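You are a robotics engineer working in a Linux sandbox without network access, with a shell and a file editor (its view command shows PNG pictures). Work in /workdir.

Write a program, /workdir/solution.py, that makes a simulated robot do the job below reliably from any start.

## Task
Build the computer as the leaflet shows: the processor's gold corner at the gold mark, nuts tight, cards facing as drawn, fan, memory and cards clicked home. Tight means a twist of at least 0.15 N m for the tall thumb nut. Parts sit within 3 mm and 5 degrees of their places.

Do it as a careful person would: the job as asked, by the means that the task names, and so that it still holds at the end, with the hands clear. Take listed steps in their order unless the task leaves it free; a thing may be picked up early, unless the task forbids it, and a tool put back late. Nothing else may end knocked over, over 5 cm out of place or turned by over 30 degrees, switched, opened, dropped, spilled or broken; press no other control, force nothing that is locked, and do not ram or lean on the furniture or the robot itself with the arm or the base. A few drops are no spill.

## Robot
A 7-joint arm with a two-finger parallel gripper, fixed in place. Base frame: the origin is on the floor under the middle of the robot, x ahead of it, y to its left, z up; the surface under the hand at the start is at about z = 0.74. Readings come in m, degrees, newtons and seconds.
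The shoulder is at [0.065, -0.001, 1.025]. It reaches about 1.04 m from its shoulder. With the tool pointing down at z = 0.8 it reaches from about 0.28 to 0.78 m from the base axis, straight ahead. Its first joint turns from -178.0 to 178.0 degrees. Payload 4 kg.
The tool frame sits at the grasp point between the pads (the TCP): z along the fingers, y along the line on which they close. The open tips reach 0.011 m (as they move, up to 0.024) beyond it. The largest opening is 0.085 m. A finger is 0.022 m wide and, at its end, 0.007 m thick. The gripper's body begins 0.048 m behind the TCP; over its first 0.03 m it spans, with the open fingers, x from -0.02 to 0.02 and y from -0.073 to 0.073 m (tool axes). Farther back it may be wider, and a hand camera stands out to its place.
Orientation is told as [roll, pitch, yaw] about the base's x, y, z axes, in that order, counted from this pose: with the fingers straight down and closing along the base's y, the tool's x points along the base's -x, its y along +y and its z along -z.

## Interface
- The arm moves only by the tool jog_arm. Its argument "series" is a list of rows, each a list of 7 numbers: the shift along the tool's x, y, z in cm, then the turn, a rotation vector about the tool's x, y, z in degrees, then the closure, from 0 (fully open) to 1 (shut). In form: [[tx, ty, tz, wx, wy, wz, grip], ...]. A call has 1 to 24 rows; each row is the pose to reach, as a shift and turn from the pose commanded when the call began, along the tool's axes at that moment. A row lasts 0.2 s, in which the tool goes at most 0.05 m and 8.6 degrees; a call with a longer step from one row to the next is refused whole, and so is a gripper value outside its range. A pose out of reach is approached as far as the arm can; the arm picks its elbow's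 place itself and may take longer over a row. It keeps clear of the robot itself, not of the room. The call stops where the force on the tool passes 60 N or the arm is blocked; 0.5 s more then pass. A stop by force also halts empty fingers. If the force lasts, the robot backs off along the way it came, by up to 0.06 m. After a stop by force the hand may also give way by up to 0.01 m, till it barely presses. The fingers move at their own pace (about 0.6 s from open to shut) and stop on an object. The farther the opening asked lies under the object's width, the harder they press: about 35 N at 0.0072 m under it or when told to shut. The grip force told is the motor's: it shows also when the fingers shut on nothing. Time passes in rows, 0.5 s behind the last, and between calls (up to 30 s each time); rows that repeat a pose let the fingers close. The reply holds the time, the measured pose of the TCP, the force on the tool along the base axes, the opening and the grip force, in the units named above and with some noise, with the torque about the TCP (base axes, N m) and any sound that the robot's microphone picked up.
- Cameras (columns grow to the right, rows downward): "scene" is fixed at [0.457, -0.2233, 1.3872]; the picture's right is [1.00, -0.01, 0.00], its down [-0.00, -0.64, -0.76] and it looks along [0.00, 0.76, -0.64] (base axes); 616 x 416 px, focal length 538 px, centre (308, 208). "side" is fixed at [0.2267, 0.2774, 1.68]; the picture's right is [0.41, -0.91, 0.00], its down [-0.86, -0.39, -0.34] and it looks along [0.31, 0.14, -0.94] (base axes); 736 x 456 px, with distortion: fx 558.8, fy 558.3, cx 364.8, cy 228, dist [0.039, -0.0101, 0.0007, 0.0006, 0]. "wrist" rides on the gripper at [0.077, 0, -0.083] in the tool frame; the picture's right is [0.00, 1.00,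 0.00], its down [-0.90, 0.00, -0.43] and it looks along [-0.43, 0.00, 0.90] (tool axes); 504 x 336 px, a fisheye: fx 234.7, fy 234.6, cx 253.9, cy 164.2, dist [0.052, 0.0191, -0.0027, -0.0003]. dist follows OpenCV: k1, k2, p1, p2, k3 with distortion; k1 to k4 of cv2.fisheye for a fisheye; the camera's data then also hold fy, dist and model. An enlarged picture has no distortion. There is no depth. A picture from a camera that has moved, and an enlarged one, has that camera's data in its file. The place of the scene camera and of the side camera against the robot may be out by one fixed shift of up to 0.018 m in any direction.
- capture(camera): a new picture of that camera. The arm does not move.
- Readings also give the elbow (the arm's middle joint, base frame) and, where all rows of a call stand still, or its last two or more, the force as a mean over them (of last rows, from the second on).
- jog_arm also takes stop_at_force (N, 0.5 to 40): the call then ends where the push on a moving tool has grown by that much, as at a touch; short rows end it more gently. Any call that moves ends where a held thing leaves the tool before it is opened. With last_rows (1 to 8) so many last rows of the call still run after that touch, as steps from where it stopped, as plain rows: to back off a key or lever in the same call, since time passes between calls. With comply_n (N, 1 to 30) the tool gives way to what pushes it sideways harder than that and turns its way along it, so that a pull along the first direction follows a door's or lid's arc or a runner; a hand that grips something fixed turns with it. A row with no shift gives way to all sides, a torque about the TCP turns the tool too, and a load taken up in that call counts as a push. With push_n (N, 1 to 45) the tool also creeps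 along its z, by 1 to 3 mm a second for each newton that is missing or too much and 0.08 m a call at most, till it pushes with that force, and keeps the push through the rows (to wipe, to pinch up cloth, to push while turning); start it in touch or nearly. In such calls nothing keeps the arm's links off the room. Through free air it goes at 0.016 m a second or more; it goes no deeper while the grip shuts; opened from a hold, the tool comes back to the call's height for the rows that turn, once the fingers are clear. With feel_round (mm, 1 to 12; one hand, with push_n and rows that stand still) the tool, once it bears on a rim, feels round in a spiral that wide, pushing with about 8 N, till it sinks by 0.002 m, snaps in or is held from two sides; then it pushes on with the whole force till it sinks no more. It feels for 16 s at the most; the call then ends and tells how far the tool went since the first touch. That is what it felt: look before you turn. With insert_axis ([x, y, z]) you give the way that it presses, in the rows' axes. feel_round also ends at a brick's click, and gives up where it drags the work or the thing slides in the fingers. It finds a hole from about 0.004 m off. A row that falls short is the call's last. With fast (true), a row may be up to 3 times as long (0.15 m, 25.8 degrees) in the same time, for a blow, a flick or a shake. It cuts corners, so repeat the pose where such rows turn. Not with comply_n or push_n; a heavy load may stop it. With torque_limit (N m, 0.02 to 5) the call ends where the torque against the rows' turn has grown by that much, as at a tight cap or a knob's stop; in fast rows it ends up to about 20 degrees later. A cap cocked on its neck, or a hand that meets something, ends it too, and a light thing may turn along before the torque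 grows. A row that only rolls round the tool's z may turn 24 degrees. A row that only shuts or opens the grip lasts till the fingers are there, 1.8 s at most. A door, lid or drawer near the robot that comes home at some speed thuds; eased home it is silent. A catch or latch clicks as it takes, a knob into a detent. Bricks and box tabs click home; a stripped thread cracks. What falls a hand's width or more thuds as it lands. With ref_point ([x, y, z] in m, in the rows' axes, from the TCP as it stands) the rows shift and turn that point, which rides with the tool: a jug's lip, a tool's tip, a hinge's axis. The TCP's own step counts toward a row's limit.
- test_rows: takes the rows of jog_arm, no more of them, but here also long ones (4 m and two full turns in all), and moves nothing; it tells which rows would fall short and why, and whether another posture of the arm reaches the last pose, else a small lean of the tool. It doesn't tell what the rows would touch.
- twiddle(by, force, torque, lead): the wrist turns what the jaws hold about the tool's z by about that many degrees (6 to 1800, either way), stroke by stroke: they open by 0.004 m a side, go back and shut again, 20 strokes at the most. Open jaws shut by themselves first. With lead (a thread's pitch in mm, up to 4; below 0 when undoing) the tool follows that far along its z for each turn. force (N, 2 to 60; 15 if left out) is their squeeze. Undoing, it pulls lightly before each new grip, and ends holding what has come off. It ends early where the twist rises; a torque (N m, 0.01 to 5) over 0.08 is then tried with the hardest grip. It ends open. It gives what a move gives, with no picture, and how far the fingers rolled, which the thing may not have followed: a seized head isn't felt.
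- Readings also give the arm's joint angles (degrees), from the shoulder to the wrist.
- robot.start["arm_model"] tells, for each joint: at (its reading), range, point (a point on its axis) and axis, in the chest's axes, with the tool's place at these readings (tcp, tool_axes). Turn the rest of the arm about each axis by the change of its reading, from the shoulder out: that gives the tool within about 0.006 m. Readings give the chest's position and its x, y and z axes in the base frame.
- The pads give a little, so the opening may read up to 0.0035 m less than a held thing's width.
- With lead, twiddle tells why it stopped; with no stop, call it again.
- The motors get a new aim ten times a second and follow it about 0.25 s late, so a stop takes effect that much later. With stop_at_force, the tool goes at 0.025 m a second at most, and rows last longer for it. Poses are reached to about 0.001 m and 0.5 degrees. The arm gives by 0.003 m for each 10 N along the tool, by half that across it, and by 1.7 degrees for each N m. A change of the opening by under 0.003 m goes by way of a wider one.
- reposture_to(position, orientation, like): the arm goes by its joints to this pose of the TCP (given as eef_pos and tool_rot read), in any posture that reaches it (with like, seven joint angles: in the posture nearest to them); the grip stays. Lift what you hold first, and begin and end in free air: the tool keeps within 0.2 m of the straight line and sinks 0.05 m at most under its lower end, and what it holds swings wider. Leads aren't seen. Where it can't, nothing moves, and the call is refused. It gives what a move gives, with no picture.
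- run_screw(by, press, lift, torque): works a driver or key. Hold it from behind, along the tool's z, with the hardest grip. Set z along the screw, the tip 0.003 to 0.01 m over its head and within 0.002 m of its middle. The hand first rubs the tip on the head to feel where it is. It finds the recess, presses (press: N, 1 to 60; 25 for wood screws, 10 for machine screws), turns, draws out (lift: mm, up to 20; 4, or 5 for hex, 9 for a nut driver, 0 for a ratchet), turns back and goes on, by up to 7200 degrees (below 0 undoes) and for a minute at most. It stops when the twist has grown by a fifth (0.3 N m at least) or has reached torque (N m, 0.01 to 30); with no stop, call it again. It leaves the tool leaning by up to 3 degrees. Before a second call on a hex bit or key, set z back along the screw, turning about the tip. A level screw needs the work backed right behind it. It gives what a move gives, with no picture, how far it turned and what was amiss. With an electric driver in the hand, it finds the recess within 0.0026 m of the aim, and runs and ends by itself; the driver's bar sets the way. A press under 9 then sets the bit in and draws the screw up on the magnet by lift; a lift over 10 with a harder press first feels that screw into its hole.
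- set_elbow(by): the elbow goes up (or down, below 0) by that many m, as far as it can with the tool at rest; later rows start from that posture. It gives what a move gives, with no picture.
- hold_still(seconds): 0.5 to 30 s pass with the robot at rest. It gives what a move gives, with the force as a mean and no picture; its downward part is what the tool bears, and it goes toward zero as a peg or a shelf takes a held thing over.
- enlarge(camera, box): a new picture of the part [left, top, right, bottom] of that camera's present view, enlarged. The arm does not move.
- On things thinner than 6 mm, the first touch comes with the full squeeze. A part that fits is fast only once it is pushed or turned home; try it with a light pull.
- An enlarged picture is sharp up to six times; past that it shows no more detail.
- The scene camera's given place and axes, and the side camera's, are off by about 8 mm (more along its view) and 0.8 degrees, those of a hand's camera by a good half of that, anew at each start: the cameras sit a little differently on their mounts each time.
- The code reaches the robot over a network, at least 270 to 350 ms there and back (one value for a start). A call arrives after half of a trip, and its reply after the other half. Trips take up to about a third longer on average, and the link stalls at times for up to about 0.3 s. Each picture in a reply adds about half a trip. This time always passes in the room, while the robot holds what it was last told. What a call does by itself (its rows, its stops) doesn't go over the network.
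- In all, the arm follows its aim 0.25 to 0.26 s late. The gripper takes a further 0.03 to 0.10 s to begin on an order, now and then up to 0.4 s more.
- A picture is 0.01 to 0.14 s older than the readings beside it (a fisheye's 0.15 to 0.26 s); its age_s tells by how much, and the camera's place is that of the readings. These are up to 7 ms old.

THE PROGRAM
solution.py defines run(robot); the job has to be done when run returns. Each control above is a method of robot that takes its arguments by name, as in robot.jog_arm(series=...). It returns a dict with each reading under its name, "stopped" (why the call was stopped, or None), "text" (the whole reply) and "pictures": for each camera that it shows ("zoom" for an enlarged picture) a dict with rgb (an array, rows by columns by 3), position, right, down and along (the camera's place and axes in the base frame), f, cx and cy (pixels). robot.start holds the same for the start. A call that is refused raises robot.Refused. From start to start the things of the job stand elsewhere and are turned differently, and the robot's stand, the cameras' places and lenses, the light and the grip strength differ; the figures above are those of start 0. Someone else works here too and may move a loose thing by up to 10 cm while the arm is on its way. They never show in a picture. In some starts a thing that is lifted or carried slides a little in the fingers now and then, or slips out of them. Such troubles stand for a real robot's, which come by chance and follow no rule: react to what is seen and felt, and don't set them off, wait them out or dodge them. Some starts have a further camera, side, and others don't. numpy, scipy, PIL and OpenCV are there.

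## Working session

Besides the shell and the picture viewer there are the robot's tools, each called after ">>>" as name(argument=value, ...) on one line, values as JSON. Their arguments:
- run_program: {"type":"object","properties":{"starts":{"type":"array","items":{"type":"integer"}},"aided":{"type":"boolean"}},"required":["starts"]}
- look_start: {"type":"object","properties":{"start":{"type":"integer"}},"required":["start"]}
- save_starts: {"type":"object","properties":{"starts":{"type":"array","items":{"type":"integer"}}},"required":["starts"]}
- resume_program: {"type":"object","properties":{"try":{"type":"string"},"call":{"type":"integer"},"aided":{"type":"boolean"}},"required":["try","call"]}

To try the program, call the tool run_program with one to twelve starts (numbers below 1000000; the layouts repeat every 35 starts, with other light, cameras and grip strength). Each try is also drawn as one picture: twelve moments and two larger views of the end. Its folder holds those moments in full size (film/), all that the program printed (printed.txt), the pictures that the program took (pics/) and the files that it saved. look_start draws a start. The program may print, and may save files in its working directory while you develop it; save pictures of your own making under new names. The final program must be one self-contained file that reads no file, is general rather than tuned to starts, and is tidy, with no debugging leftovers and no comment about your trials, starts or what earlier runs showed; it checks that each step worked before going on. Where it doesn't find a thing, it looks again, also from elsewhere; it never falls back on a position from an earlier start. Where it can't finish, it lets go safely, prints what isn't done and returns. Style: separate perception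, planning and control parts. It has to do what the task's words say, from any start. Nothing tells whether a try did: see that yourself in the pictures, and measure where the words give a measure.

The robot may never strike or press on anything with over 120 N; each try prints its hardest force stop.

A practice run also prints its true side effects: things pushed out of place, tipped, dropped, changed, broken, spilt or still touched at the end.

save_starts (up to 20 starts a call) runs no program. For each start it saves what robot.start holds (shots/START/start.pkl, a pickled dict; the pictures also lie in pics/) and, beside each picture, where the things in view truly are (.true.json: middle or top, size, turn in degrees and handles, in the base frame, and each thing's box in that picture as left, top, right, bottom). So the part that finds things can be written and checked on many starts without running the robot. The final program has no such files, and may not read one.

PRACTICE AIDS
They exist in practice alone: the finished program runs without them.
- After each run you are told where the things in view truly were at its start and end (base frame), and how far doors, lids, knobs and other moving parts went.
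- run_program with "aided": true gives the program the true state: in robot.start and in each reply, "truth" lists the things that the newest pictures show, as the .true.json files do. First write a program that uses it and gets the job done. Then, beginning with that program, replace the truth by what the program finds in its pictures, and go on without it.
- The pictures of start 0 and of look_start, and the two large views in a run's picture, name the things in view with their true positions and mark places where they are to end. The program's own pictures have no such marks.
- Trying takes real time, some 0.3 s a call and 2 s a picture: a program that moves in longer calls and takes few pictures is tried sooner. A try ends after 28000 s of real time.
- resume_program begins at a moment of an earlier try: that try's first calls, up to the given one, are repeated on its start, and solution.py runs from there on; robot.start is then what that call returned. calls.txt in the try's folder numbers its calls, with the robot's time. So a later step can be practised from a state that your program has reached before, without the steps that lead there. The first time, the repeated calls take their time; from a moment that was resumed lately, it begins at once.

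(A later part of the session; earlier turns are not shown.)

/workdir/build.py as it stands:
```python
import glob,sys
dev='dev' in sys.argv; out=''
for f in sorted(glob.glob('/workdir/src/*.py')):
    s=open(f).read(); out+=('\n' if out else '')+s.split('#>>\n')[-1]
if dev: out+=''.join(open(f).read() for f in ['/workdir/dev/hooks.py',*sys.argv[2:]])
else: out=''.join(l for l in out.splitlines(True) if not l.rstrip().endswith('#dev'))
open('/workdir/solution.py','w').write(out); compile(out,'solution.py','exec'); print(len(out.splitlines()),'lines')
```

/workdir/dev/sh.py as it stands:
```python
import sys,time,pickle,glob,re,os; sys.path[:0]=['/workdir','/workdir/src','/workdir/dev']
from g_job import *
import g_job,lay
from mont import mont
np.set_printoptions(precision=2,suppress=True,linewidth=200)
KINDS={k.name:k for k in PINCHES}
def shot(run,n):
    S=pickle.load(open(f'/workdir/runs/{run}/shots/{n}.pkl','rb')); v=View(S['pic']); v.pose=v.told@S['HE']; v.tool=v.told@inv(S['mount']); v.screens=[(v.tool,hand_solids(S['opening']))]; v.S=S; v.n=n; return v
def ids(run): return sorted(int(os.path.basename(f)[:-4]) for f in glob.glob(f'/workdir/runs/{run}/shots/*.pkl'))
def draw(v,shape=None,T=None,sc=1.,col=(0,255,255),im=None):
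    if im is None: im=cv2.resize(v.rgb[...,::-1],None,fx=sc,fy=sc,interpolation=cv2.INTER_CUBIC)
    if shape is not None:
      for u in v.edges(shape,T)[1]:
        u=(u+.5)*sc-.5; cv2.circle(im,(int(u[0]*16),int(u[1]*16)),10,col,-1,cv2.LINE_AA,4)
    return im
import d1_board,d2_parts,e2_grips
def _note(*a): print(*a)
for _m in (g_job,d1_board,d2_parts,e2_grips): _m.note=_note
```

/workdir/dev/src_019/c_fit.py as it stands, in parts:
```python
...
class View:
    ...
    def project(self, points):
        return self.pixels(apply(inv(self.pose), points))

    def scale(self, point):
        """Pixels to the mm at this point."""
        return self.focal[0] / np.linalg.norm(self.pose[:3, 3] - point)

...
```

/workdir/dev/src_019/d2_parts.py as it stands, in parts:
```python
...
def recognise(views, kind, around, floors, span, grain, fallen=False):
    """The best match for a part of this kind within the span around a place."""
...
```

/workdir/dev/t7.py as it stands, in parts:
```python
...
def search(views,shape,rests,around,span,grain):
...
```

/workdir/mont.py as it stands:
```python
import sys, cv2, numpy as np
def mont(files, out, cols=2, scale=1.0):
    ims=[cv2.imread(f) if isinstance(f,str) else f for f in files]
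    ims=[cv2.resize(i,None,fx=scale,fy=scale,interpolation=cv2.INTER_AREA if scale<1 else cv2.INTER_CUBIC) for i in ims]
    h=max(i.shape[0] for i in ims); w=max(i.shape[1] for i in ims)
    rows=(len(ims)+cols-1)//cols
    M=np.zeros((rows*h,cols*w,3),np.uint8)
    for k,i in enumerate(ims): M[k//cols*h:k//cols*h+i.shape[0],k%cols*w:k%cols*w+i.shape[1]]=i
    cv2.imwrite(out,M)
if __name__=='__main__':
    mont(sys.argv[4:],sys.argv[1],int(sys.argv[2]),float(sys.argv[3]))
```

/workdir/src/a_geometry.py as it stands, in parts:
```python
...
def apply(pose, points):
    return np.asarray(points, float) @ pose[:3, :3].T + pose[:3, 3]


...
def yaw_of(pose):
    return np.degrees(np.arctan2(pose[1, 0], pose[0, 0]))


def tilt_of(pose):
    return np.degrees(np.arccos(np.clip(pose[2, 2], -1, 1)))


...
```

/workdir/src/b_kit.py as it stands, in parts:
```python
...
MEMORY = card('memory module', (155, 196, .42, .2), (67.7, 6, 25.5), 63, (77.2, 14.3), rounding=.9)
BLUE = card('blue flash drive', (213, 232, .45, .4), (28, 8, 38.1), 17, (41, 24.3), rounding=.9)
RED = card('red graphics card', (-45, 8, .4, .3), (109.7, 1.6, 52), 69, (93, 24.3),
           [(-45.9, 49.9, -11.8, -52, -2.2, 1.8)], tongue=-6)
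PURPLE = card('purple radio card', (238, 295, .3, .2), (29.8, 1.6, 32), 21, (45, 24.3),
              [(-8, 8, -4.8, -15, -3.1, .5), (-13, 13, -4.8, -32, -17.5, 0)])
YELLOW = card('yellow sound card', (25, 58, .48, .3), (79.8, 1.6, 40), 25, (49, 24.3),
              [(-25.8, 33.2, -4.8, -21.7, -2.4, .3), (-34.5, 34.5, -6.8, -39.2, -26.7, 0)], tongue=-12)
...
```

```bash
cd /workdir; for r in runs/022_*; do echo == $r; sed -n '/ flat /,$p' $r/log.txt | grep -v "truth\|ready\| roll" | cut -c1-140; done
```

```text
== runs/022_start0
[38 80s] flat memory module 0.80 back up [[-1.0, 0.01, 0.0], [-0.0, -0.07, 1.0], [0.01, 1.0, 0.07]] low -1.96
[43 102s] floor 0.75 [0.  0.9 1. ]
[46 105s] gentle 68.00 17.00 -0.45 [1.5 0.  2.5]
[47 106s] grip 68.00 33.70 -0.36 [1.8 0.3 4.1]
[50 108s] lifted [-2.1 -0.5 -0.1  2.8  0.   6.8] 0.59 68.00
[50 108s] upright 51.29 True -12.93
[52 113s] turned [-0.8  3.3 -0.6  2.9  0.7  0.5] 0.72 68.00
[61 134s] flat memory module 0.77 back up [[-1.0, 0.03, 0.0], [0.0, 0.01, 1.0], [0.03, 1.0, -0.01]] low -2.17
[69 156s] floor 9.12 [0.1 0.  0.9]
== runs/022_start1
[38 78s] flat memory module 0.76 back up [[-1.0, 0.02, 0.0], [0.0, -0.05, 1.0], [0.02, 1.0, 0.05]] low -2.23
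[44 103s] floor 0.55 [ 0.7 -0.2  0.7]
[47 107s] gentle 68.10 21.40 0.22 [ 0.3 -0.2  0.7]
[48 108s] grip 68.10 42.50 0.32 [-0.3  0.   0.2]
[51 113s] lifted [ 0.4 -1.5 -0.1 -0.  -0.  -4.6] 0.71 68.10
[51 113s] upright 47.69 False -1.02
[53 118s] turned [-0.   4.8 -0.  -8.4  0.3 -1. ] 0.76 68.10
[62 140s] flat memory module 0.72 back up [[-1.0, 0.01, -0.01], [-0.01, -0.03, 1.0], [0.01, 1.0, 0.03]] low -2.34
[74 193s] floor 19.41 [0.3 0.7 1.2]
[77 196s] gentle 63.30 0.00 -1.45 [0.2 0.1 0.2]
[78 198s] grip 0.00 36.00 -1.55 [-0.1 -0.1 -0. ]
[86 212s] flat memory module 0.77 back up [[-1.0, 0.01, 0.0], [0.0, -0.05, 1.0], [0.01, 1.0, 0.05]] low -2.05
[92 238s] floor 0.21 [-0.7  0.5  0.3]
[95 242s] gentle 68.00 20.90 0.79 [-0.2  0.2  0.2]
[96 243s] grip 68.00 42.40 0.89 [-0.1  0.4  0.4]
[99 247s] lifted [-0.5 -0.8  0.1  5.   0.4 -0.6] 0.73 68.00
[99 247s] upright 63.40 False -37.10
[101 254s] turned [-0.2  2.1 -0.5 -4.3  0.5  2.7] 0.64 68.00
== runs/022_start2
[40 90s] flat blue flash drive 0.84 back up [[1.0, 0.05, -0.0], [-0.0, 0.0, -1.0], [-0.05, 1.0, 0.0]] low -1.06
[45 111s] floor 1.58 [-0.2  0.   1.2]
[48 114s] gentle 27.80 8.90 0.39 [ 0.2 -0.2  0.6]
[49 116s] grip 27.80 23.30 0.39 [-0.4 -0.2  0.1]
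[52 120s] lifted [ 0.2 -0.2 -0.6  0.9  0.2  2.3] 0.79 27.80
[52 120s] upright 45.43 False 12.27
[54 125s] turned [ 0.2  1.5 -0.6 -1.1  0.1  2.6] 0.91 27.80
[58 141s] touch [ 1.9 -0.4  1.6  2.4  0.6 -0.7] [-0.9  0.2  0.4]
[59 144s] push 8 [ 1.8 -0.8  1.1  2.3  0.7 -0.6] [0.7 0.8 7.2]
[60 144s] pushed [ 0.2 -0.6 -0.6  2.1 -0.   3. ] 0.82 27.80
[61 148s] push 25 [  2.    0.4 -11.2   2.1   0.9  -0.6] [ 1.3  0.8 19.6]
[62 148s] pushed [ 1.3  0.2  0.8 -1.3  0.2  1.7] 0.05 27.80
[72 173s] flat blue flash drive 0.78 back up [[1.0, -0.09, -0.0], [-0.01, -0.06, -1.0], [0.09, 0.99, -0.06]] low -3.18
[77 193s] floor 2.68 [-0.5 -0.1  0.9]
[80 196s] gentle 28.40 8.90 0.57 [ 0.2 -0.  -0.1]
[81 197s] grip 28.40 22.80 0.57 [-0.1  0.1  0.1]
[84 202s] lifted [ 0.1  1.1 -1.5 -2.8  1.2 -7.1] 0.91 28.40
[84 202s] upright 26.27 True 18.16
[86 207s] turned [-0.9  0.9  0.8  2.6  0.6 -6.7] 0.52 28.40
[88 213s] touch [0.3 0.9 1.2 0.1 0.1 0.3] [ 0.  -0.6  0. ]
[89 216s] push 8 [ 0.5  1.3  1.1 -0.   0.1  0.3] [-0.2 -0.1  7.5]
[90 216s] pushed [-0.6  0.9 -1.5 -2.8  0.2 -5.3] 0.69 28.40
[91 220s] push 25 [ 0.4  4.6 -8.9  0.3  0.3  0.2] [ 2.1  3.  20. ]
[92 220s] pushed [ 0.   0.   0.8  0.3 -1.9  0.1] 0.34 28.10
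[102 250s] flat blue flash drive 0.78 back up [[1.0, 0.07, -0.04], [-0.04, -0.01, -1.0], [-0.08, 1.0, -0.01]] low -0.76
[106 267s] floor 2.09 [-0.9  0.   0.5]
[109 271s] gentle 28.60 9.50 0.20 [ 0.1  0.  -0.1]
[110 272s] grip 28.60 22.60 0.20 [ 0.3 -0.1  0. ]
[113 276s] lifted [-1.2  0.9 -0.6 -3.7 -0.2  4.4] 0.80 28.60
[113 276s] upright 59.32 False -17.26
[115 281s] turned [-0.7  0.8 -0.5 -3.4 -0.3  2.2] 0.88 28.60
== runs/022_start35
[39 86s] flat yellow sound card 0.84 back up [[-1.0, -0.01, 0.01], [0.01, -0.1, 0.99], [-0.01, 0.99, 0.1]] low -2.41
[44 108s] floor 0.35 [ 0.8  0.3 -0.6]
[47 112s] gentle 79.90 10.00 0.47 [-0.2  0.  -0. ]
[48 113s] grip 79.90 23.90 0.67 [0.2 0.1 0.2]
[51 118s] lifted [-0.3 -0.4  0.6  0.1  0.3  0.3] 0.83 79.90
[51 118s] upright 50.60 True -1.31
[53 123s] turned [-0.4 -0.7  0.6  1.2  0.1  0.6] 0.90 79.90
[62 145s] flat yellow sound card 0.84 back up [[-1.0, -0.01, 0.01], [0.01, -0.1, 0.99], [-0.01, 1.0, 0.1]] low -2.18
[69 170s] floor 5.49 [-0.4  0.  -0.4]
== runs/022_start36
[40 89s] flat yellow sound card 0.91 front up [[-1.0, 0.0, 0.04], [-0.04, 0.02, -1.0], [-0.0, -1.0, -0.02]] low 0.17
[53 158s] floor -0.34 [0.8 1.2 0.8]
[56 163s] gentle 79.90 9.20 0.81 [-0.8 -0.5  1.7]
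[57 165s] grip 66.00 22.20 4.33 [-2.6 -0.3  5.4]
[65 178s] flat yellow sound card 0.89 front up [[-1.0, 0.0, 0.02], [-0.02, 0.04, -1.0], [-0.0, -1.0, -0.04]] low -0.36
[78 231s] floor 21.85 [ 0.1  0.4 -0.3]
== runs/022_start37
[38 78s] flat purple radio card 0.82 back up [[1.0, 0.02, -0.0], [0.0, -0.06, -1.0], [-0.02, 1.0, -0.06]] low -0.45
[43 99s] floor -0.22 [ 0.8 -0.3  0.8]
[46 103s] gentle 30.10 16.30 0.71 [ 0.  -0.2  0.1]
[47 104s] grip 30.10 31.80 0.71 [ 0.1 -0.   0.1]
[50 108s] lifted [-0.3 -0.1  0.5 -4.1  0.   0.1] 0.84 30.10
[50 108s] upright 41.29 False 9.38
[52 114s] turned [-0.2 -1.9  0.5  0.7  0.   1.2] 0.83 30.10
[54 121s] touch [ 0.1 -0.2 -0.4  0.2 -0.2  0.2] [-0.5  0.7  0.9]
[55 124s] push 8 [ 0.   0.1 -0.5 -0.  -0.   0.2] [-0.4 -1.   7.4]
[56 124s] pushed [ 0.1  0.9  0.6  0.3 -0.1  0.3] 0.86 30.10
[57 128s] push 25 [ 0.1  1.  -0.9 -0.4  0.1  0.3] [-0.8 -2.2 23.4]
[58 128s] pushed [ 0.1  0.8  0.6  0.3 -0.   0. ] 0.84 30.10
[68 154s] flat purple radio card 0.83 back up [[1.0, 0.04, -0.01], [-0.01, -0.05, -1.0], [-0.04, 1.0, -0.05]] low -1.31
[73 175s] floor 0.75 [ 0.4 -0.6  0.2]
[76 178s] gentle 30.30 16.60 0.50 [-0.1 -0.1  1.2]
[77 179s] grip 30.30 31.60 0.50 [0.1 0.3 1. ]
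[80 184s] lifted [-0.8  2.8  0.8 -3.8  0.2 -0.1] 0.95 30.30
[80 184s] upright 27.42 True 13.87
[82 188s] turned [-0.8  1.8  0.6 -2.9  0.2 -0.4] 0.98 30.30
[84 196s] touch [ 0.2  0.4 -0.2 -0.2 -0.3 -0. ] [ 0.4 -0.5  0.7]
[85 199s] push 8 [ 0.2  0.2 -0.3 -0.2 -0.2  0. ] [-0.1 -1.   7.4]
[86 199s] pushed [-0.8 -1.2 -0.3  4.   0.1 -0.5] 0.53 30.30
[87 203s] push 25 [-0.3  0.9 -0.5 -0.5 -0.1  0.1] [-0.3 -2.5 23.4]
[88 203s] pushed [-0.8 -1.2 -0.3  4.   0.1 -1. ] 0.65 30.30
[98 228s] flat purple radio card 0.82 back up [[1.0, 0.0, -0.0], [0.0, -0.06, -1.0], [-0.0, 1.0, -0.06]] low -0.95
[103 247s] floor -0.29 [ 0.7  0.1 -0.1]
[106 251s] gentle 30.30 16.00 0.42 [ 0.1  0.2 -0.1]
[107 252s] grip 30.30 31.40 0.42 [0.5 0.  0.1]
[110 256s] lifted [ 0.2  0.3  0.8  1.  -0.1 -0.4] 0.99 30.30
[110 256s] upright 56.70 False -14.58
[112 261s] turned [ 0.1  0.7  0.7 -0.6 -0.1 -0.3] 0.99 30.30
== runs/022_start40
[40 90s] flat purple radio card 0.84 front up [[-1.0, -0.05, -0.01], [0.01, -0.03, -1.0], [0.05, -1.0, 0.03]] low 0.32
[45 111s] floor 1.07 [ 0.2  0.  -0.1]
[48 115s] gentle 25.80 0.00 0.36 [-0.3  0.  -0.3]
[49 117s] grip 16.10 34.80 1.77 [-0.7 -0.6  2.1]
[57 130s] flat purple radio card 0.85 front up [[-1.0, -0.02, 0.0], [-0.0, -0.0, -1.0], [0.02, -1.0, 0.0]] low -0.63
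[62 152s] floor 0.27 [ 0.2 -0.1  0.4]
[65 156s]   stopped jog_arm stopped in row 1: the held thing left the tool; the commanded pose is now the measured one
[65 156s] gentle 25.60 0.70 0.99 [0.1 0.  0.4]
[66 157s] grip 15.80 34.40 2.02 [-0.6 -0.5  2.1]
[74 172s] flat purple radio card 0.86 front up [[-1.0, -0.04, 0.04], [-0.04, 0.03, -1.0], [0.04, -1.0, -0.03]] low -1.01
[79 192s] floor 0.55 [-0.2  0.3  0.1]
[82 196s] gentle 27.20 4.10 0.51 [ 0.2  0.2 -0.2]
[83 198s] grip 21.00 34.80 1.70 [-0.4 -0.4  1.8]
[86 202s] lifted [ 1.4 -1.5  0.8  7.6  1.7  3.1] 0.70 21.00
[86 202s] upright 58.36 False -18.42
[88 207s] turned [ 0.6 -0.5  0.7  2.4  0.9  0.2] 0.55 20.30
== runs/022_start5
[40 86s] flat blue flash drive 0.82 back up [[1.0, 0.05, -0.01], [-0.01, 0.03, -1.0], [-0.05, 1.0, 0.03]] low -2.47
[45 106s] floor 1.36 [0.8 0.2 0.4]
[48 109s] gentle 28.40 13.50 0.57 [ 0.1 -0.3  0.2]
[49 110s] grip 28.40 28.00 0.57 [-0.4  0.1  0.2]
[52 115s] lifted [ 0.  -0.1 -1.6  2.8 -0.1  6.4] 0.88 28.40
[52 115s] upright 46.93 False 10.81
[54 119s] turned [ 0.6  1.2 -1.4  1.4  0.8  2.7] 0.92 28.00
[59 134s] touch [  4.6 -13.4  10.8   6.9   1.3  -1. ] [1.  0.5 0. ]
[60 137s] push 8 [  4.7 -12.6   0.    6.7   1.4  -1. ] [-0.1 -0.2  5.4]
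[61 137s] pushed [ 0.6 -0.3 -1.5  3.6  0.7  2.4] 0.91 28.00
[62 141s] push 25 [  4.1 -12.4  -0.9   6.4   2.   -0.9] [-0.2 -0.6 23. ]
[63 141s] pushed [ 0.5 -2.3 -1.3 12.2 -1.3  1.8] 0.88 28.00
[73 164s] flat blue flash drive 0.74 back up [[0.99, 0.12, -0.01], [-0.0, -0.02, -1.0], [-0.12, 0.99, -0.02]] low -2.96
[78 185s] floor 2.91 [0.2 0.6 0.5]
[81 188s] gentle 28.40 11.30 1.22 [0.  0.1 0. ]
[82 190s] grip 28.40 27.90 1.22 [-0.4 -0.1  0.4]
[85 194s] lifted [1.1 0.5 0.1 4.4 0.1 7.5] 0.73 28.40
[85 194s] upright 28.27 True 16.76
[87 200s] turned [ 1.1 -0.2 -1.8  0.5  0.7  5.8] 0.81 28.40
[89 206s] touch [ 0.8  0.1  0.5 -0.2 -0.3  0.1] [ 0.9 -0.1  0.2]
[90 210s] push 8 [-0.2  1.   0.5 -0.4 -0.2  0.1] [-0.  -1.3  7.7]
[91 210s] pushed [ 1.  -0.1 -1.8  0.5  0.8  4.7] 0.84 28.40
[92 213s] push 25 [-0.8  5.5 -2.6 -0.2  0.1  0.1] [ 3.6  1.3 22.1]
[93 213s] pushed [  0.3   8.9   1.5 -13.6   0.1   4.9] 0.54 28.40
[103 238s] flat blue flash drive 0.74 front up [[-0.99, -0.14, 0.0], [-0.01, 0.03, -1.0], [0.14, -0.99, -0.03]] low -2.07
[108 257s] floor 3.18 [0.5 0.4 0.8]
[111 261s] gentle 28.20 14.40 0.31 [0.1 0.1 0. ]
[112 262s] grip 28.20 28.00 0.31 [-0.3 -0.1 -0.4]
[115 267s] lifted [-0.2  1.  -1.3 -1.8  0.3  4.6] 0.87 28.20
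[115 267s] upright 58.29 False -15.26
[117 272s] turned [ 0.5 -7.1 -1.2  6.   0.6  6. ] 0.90 28.20
== runs/022_start70
[38 83s] flat red graphics card 0.86 back up [[-1.0, 0.01, -0.0], [-0.0, -0.01, 1.0], [0.01, 1.0, 0.01]] low 0.36
[43 103s] floor 6.37 [ 0.3 -0.3  0.1]
[46 107s] gentle 56.80 15.30 1.22 [0.4 0.9 1. ]
[47 108s] grip 56.80 29.40 1.42 [0.5 0.8 3. ]
[50 113s] lifted [  2.6   7.6  -1.6  -4.1  -2.  -13.1] 0.60 56.80
[50 113s] upright 44.59 True 39.04
[52 118s] turned [-0.2 -0.6  0.3 -0.2  0.4 -1.3] 0.54 56.80
[54 125s] touch [ 0.1  0.9 -0.7 -0.   0.1 -0.1] [ 0.  -0.8  0.4]
[55 128s] push 8 [ 0.1  1.1 -0.7  0.1 -0.2 -0.4] [-1.  -1.4  6.5]
[56 128s] pushed [-0.1 -0.7  0.4  0.   0.4 -1.2] 0.54 56.80
[57 132s] push 25 [ 0.7  1.7  0.1  0.4 -0.  -0.8] [-3.7 -4.2 22.4]
[58 132s] pushed [-6.6 10.2 -2.2  0.9  0.3  0.1] 0.86 56.80
[68 156s] flat red graphics card 0.84 back up [[-1.0, -0.02, -0.01], [-0.01, -0.01, 1.0], [-0.02, 1.0, 0.01]] low -1.42
[73 179s] floor 0.77 [ 0.6 -0.2 -0.4]
[76 183s] gentle 56.70 14.40 0.16 [-0.1  0.1  0.5]
[77 184s] grip 56.70 29.90 0.16 [ 0.2 -0.   0.1]
[80 189s] lifted [-0.1  0.5 -0.8 -0.   0.3  0.3] 0.50 56.70
[80 189s] upright 31.10 True 43.97
[82 194s] turned [-0.3  0.7 -1.1 -0.8 -0.3  0.1] 0.53 56.70
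[84 201s] touch [-0.   0.4 -0.6  0.1 -0.2  0.1] [0.2 0.1 0. ]
[85 205s] push 8 [ 0.   0.6 -0.4  0.  -0.5 -0. ] [-1.  -1.5  6.6]
[86 205s] pushed [ 0.1  0.3 -0.7 -0.   0.3  0.2] 0.57 56.70
[87 208s] push 25 [ 0.1  0.9  0.5  0.1 -0.5 -0.3] [-2.5 -3.4 22.9]
[88 208s] pushed [-0.1  0.5 -0.8 -0.1  0.2 -0.2] 0.55 56.70
[98 233s] flat red graphics card 0.85 back up [[-1.0, 0.0, -0.01], [-0.01, -0.02, 1.0], [0.0, 1.0, 0.02]] low 0.13
[103 256s] floor 0.10 [-0.7  0.7  0.7]
[106 260s] gentle 57.10 15.50 1.01 [0.3 0.3 0.3]
[107 262s] grip 57.10 29.90 0.91 [ 0.  -0.1  0.2]
[110 266s] lifted [ 0.1 -0.7 -0.5  1.   0.8 -0.3] 0.48 57.10
[110 266s] upright 60.00 True 5.62
[112 271s] turned [ 0.6  5.  -1.8 -4.6 -0.6 -7.4] 0.54 57.10
[114 278s] touch [-0.2  0.4  1.  -0.1  0.1  0.1] [-0.1 -0.4 -0.1]
[115 282s] push 8 [-0.2  0.8  1.1 -0.1 -0.2 -0.1] [-0.7 -1.2  6.4]
[116 282s] pushed [-0.1  1.7 -1.1 -1.6  0.2 -2.1] 0.50 57.10
[117 286s] push 25 [-0.   1.5  1.   0.  -0.4 -0.7] [-2.2 -3.1 22.6]
[118 286s] pushed [-0.4 -0.6 -0.6  1.1  0.2 -1.1] 0.45 56.60
== runs/022_start71
[40 88s] flat red graphics card 0.87 front up [[-1.0, -0.0, -0.01], [0.01, -0.0, -1.0], [0.0, -1.0, 0.0]] low 0.16
[45 110s] floor -0.42 [-0.2  0.7  0.5]
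[48 114s] gentle 57.10 12.10 0.69 [1.  0.4 1.8]
[49 115s] grip 57.10 28.30 0.69 [1.9 0.2 3.3]
[52 120s] lifted [-0.4 -0.  -1.4 -0.6 -0.1  0.3] 0.99 57.10
[52 120s] upright 45.10 True 40.65
[54 125s] turned [-0.4 -0.5 -1.4 -0.1 -0.   0.3] 0.94 56.60
[56 132s] touch [ 0.2  0.5  0.2  0.1  0.  -0.1] [-0.2 -0.3  0.4]
[57 135s] push 8 [0.2 0.4 0.2 0.1 0.  0.2] [-0.2 -0.1  6.6]
[58 135s] pushed [-0.3 -0.5 -1.3  0.1 -0.1  0.7] 0.93 56.60
[59 139s] push 25 [14.3 -0.3 -0.  -0.   0.2  0.8] [-1.9 -0.9 17.5]
[60 139s] pushed [-0.2  1.4 -2.8 -0.6 -0.5  2.8] 0.39 49.70
[70 163s] flat red graphics card 0.77 front up [[-1.0, 0.0, -0.01], [0.01, -0.01, -1.0], [-0.0, -1.0, 0.01]] low -0.15
```

```bash
cd /workdir/dev && grep -h " roll" ../runs/022_start{0,1,35,36,71}/log.txt | tr '\n' ';'; cat > t19.py <<'EOF'
from sh import *
ims=[]
K={0:MEMORY,1:MEMORY,2:BLUE,5:BLUE,35:YELLOW,36:YELLOW,37:PURPLE,40:PURPLE,70:RED,71:RED}
for s in (0,1,2,5,35,36,37,40,71):
    run=f'022_start{s}'; n=int(re.search(r'\[(\d+) \d+s\] flat',open(f'/workdir/runs/{run}/log.txt').read())[1]); V=[shot(run,n-2),shot(run,n)]; k=K[s]; B=V[0].S['board']
    t=min((t for t in V[0].S['truth'] if t['name']==k.name),key=lambda t:np.linalg.norm(1000*np.array(t['centre'])-apply(B,[-195,-115,0]))); m=1000*np.array(t['centre'])
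    p=recognise(V,k,m,[B[2,3]],6,2,True); print(s,t,p.middle-m,tilt_of(p.pose),yaw_of(p.pose))
    v=V[0]; c=v.project(m); h=int(1.15*k.shape.radius*v.scale(m)); sc=500/(2*h)
    im=draw(v,k.shape,p.pose,sc); x,y=(c*sc).astype(int); im=cv2.copyMakeBorder(im,300,300,300,300,0); ims.append(im[y+50:y+550,x+50:x+550])
mont(ims,'/workdir/v/a.png',3,1)
EOF
python t19.py
```

```text
[38 80s] roll 166.60 False 67.70;[61 134s] roll 168.44 False 67.70;[38 78s] roll 168.80 False 67.70;[62 140s] roll 170.31 False 67.70;[86 212s] roll 167.11 False 67.70;[39 86s] roll 165.07 False 79.80;[62 145s] roll 166.34 False 79.80;[40 89s] roll -30.22 False 79.80;[65 178s] roll -39.27 False 79.80;[40 88s] roll 101.99 True 57.00;[70 163s] roll 110.02 True 57.00;0 {'name': 'memory module', 'centre': [0.3, 0.49, 0.754], 'size': [0.006, 0.068, 0.031], 'yaw': -134.0, 'tilt': 90, 'foot_top_z': [0.751, 0.757]} [-3.58 -2.83 -1.04] 89.54252895573268 -44.98822741607104
1 {'name': 'memory module', 'centre': [0.267, 0.396, 0.754], 'size': [0.006, 0.068, 0.031], 'yaw': 46.0, 'tilt': 90, 'foot_top_z': [0.751, 0.757]} [-3.64 -3.41 -1.03] 87.2595621649958 134.83099176501972
2 {'name': 'blue flash drive', 'centre': [0.264, 0.461, 0.755], 'size': [0.028, 0.008, 0.043], 'yaw': -45.0, 'tilt': 90, 'foot_top_z': [0.751, 0.759]} [-0.56  0.35 -0.83] 89.58493389950522 -45.17796278657568
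5 {'name': 'blue flash drive', 'centre': [0.193, 0.533, 0.755], 'size': [0.028, 0.008, 0.043], 'yaw': 135.0, 'tilt': 90, 'foot_top_z': [0.751, 0.759]} [-0.66  0.14 -1.26] 89.34527509870271 -45.08545293438349
35 {'name': 'yellow sound card', 'centre': [0.295, 0.482, 0.754], 'size': [0.08, 0.008, 0.045], 'yaw': -46.0, 'tilt': 95, 'foot_top_z': [0.749, 0.76]} [-3.23 -3.76 -0.02] 84.21999570431781 133.96392033585118
36 {'name': 'yellow sound card', 'centre': [0.265, 0.39, 0.755], 'size': [0.08, 0.008, 0.045], 'yaw': 137.0, 'tilt': 90, 'foot_top_z': [0.751, 0.759]} [ 0.1  -0.52  0.48] 90.89361558091457 137.2773574511062
37 {'name': 'purple radio card', 'centre': [0.266, 0.464, 0.754], 'size': [0.03, 0.006, 0.037], 'yaw': -45.0, 'tilt': 90, 'foot_top_z': [0.751, 0.757]} [0.78 0.31 0.33] 93.25172216662976 -45.00041789910634
40 {'name': 'purple radio card', 'centre': [0.197, 0.537, 0.754], 'size': [0.03, 0.006, 0.037], 'yaw': 135.0, 'tilt': 90, 'foot_top_z': [0.751, 0.757]} [0.49 0.3  0.23] 92.2951327778401 134.9848301703147
71 {'name': 'red graphics card', 'centre': [0.258, 0.387, 0.757], 'size': [0.11, 0.013, 0.057], 'yaw': 135.0, 'tilt': 90, 'foot_top_z': [0.751, 0.764]} [-0.61  0.2   0.7 ] 89.80451837837153 134.62817960871217
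```

View /workdir/v/a.png

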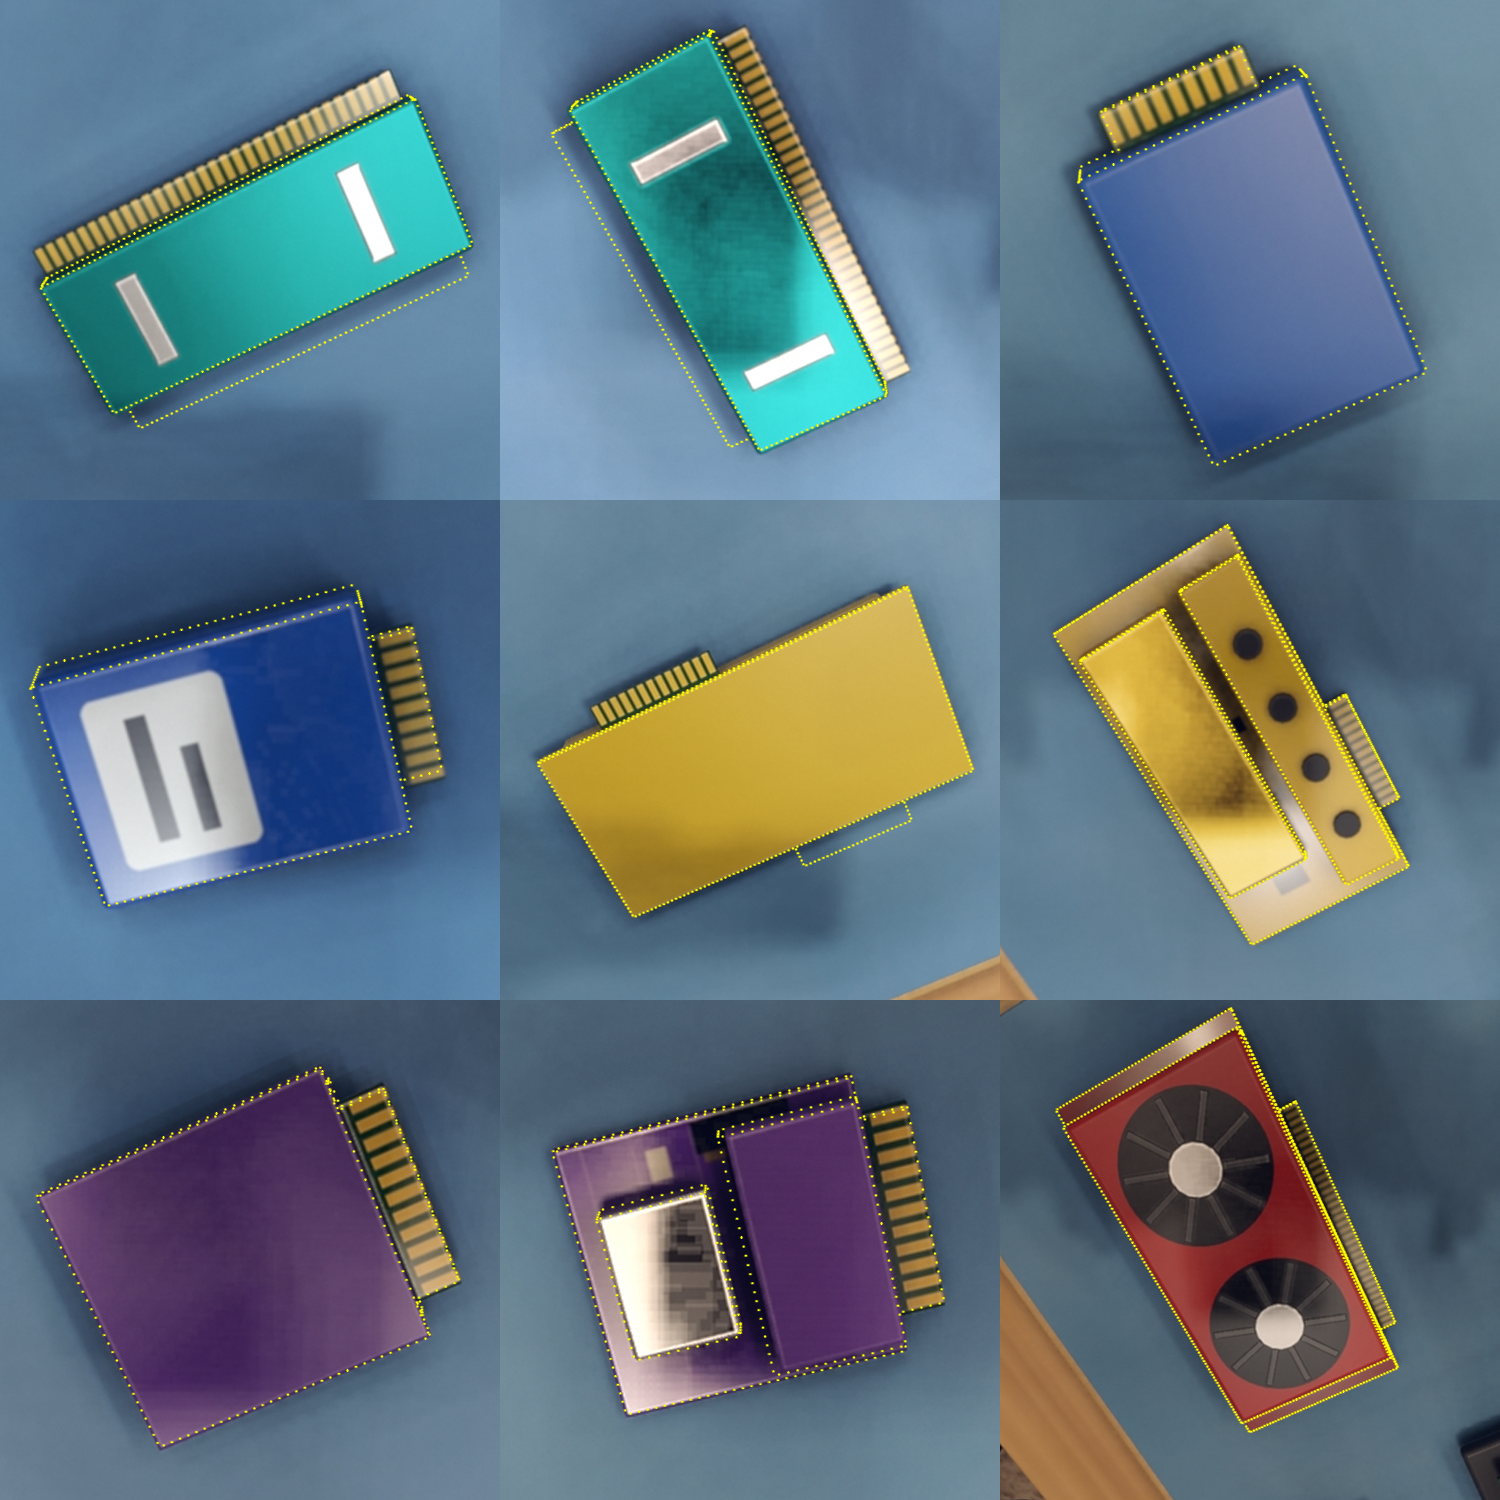

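```bash
cd /workdir && wc -l src/* dev/*.py exp/*.py && cat build.py && cat src/a_geometry.py src/b_kit.py
```

```text
      0 src/__pycache__
    172 src/a_geometry.py
    106 src/b_kit.py
    166 src/c_fit.py
     85 src/d1_board.py
    138 src/d2_parts.py
    148 src/e2_grips.py
    100 src/e_plan.py
     83 src/f_arm.py
    332 src/g_job.py
     79 dev/arm.py
     56 dev/ba.py
     16 dev/data.py
     50 dev/dims.py
     67 dev/ex.py
     99 dev/geo.py
     38 dev/hooks.py
     13 dev/lay.py
     22 dev/m0.py
     17 dev/parts.py
     18 dev/sh.py
     10 dev/show.py
     16 dev/t1.py
     27 dev/t10.py
     23 dev/t11.py
     11 dev/t12.py
      9 dev/t13.py
     30 dev/t14.py
      6 dev/t15.py
     22 dev/t16.py
      7 dev/t17.py
     15 dev/t18.py
     10 dev/t19.py
     29 dev/t2.py
      6 dev/t3.py
     26 dev/t4.py
     21 dev/t5.py
      5 dev/t6.py
     42 dev/t7.py
      9 dev/t8.py
     32 dev/t9.py
     58 exp/flat.py
     29 exp/shallow.py
   2248 totalwc: src/__pycache__: Is a directory
```

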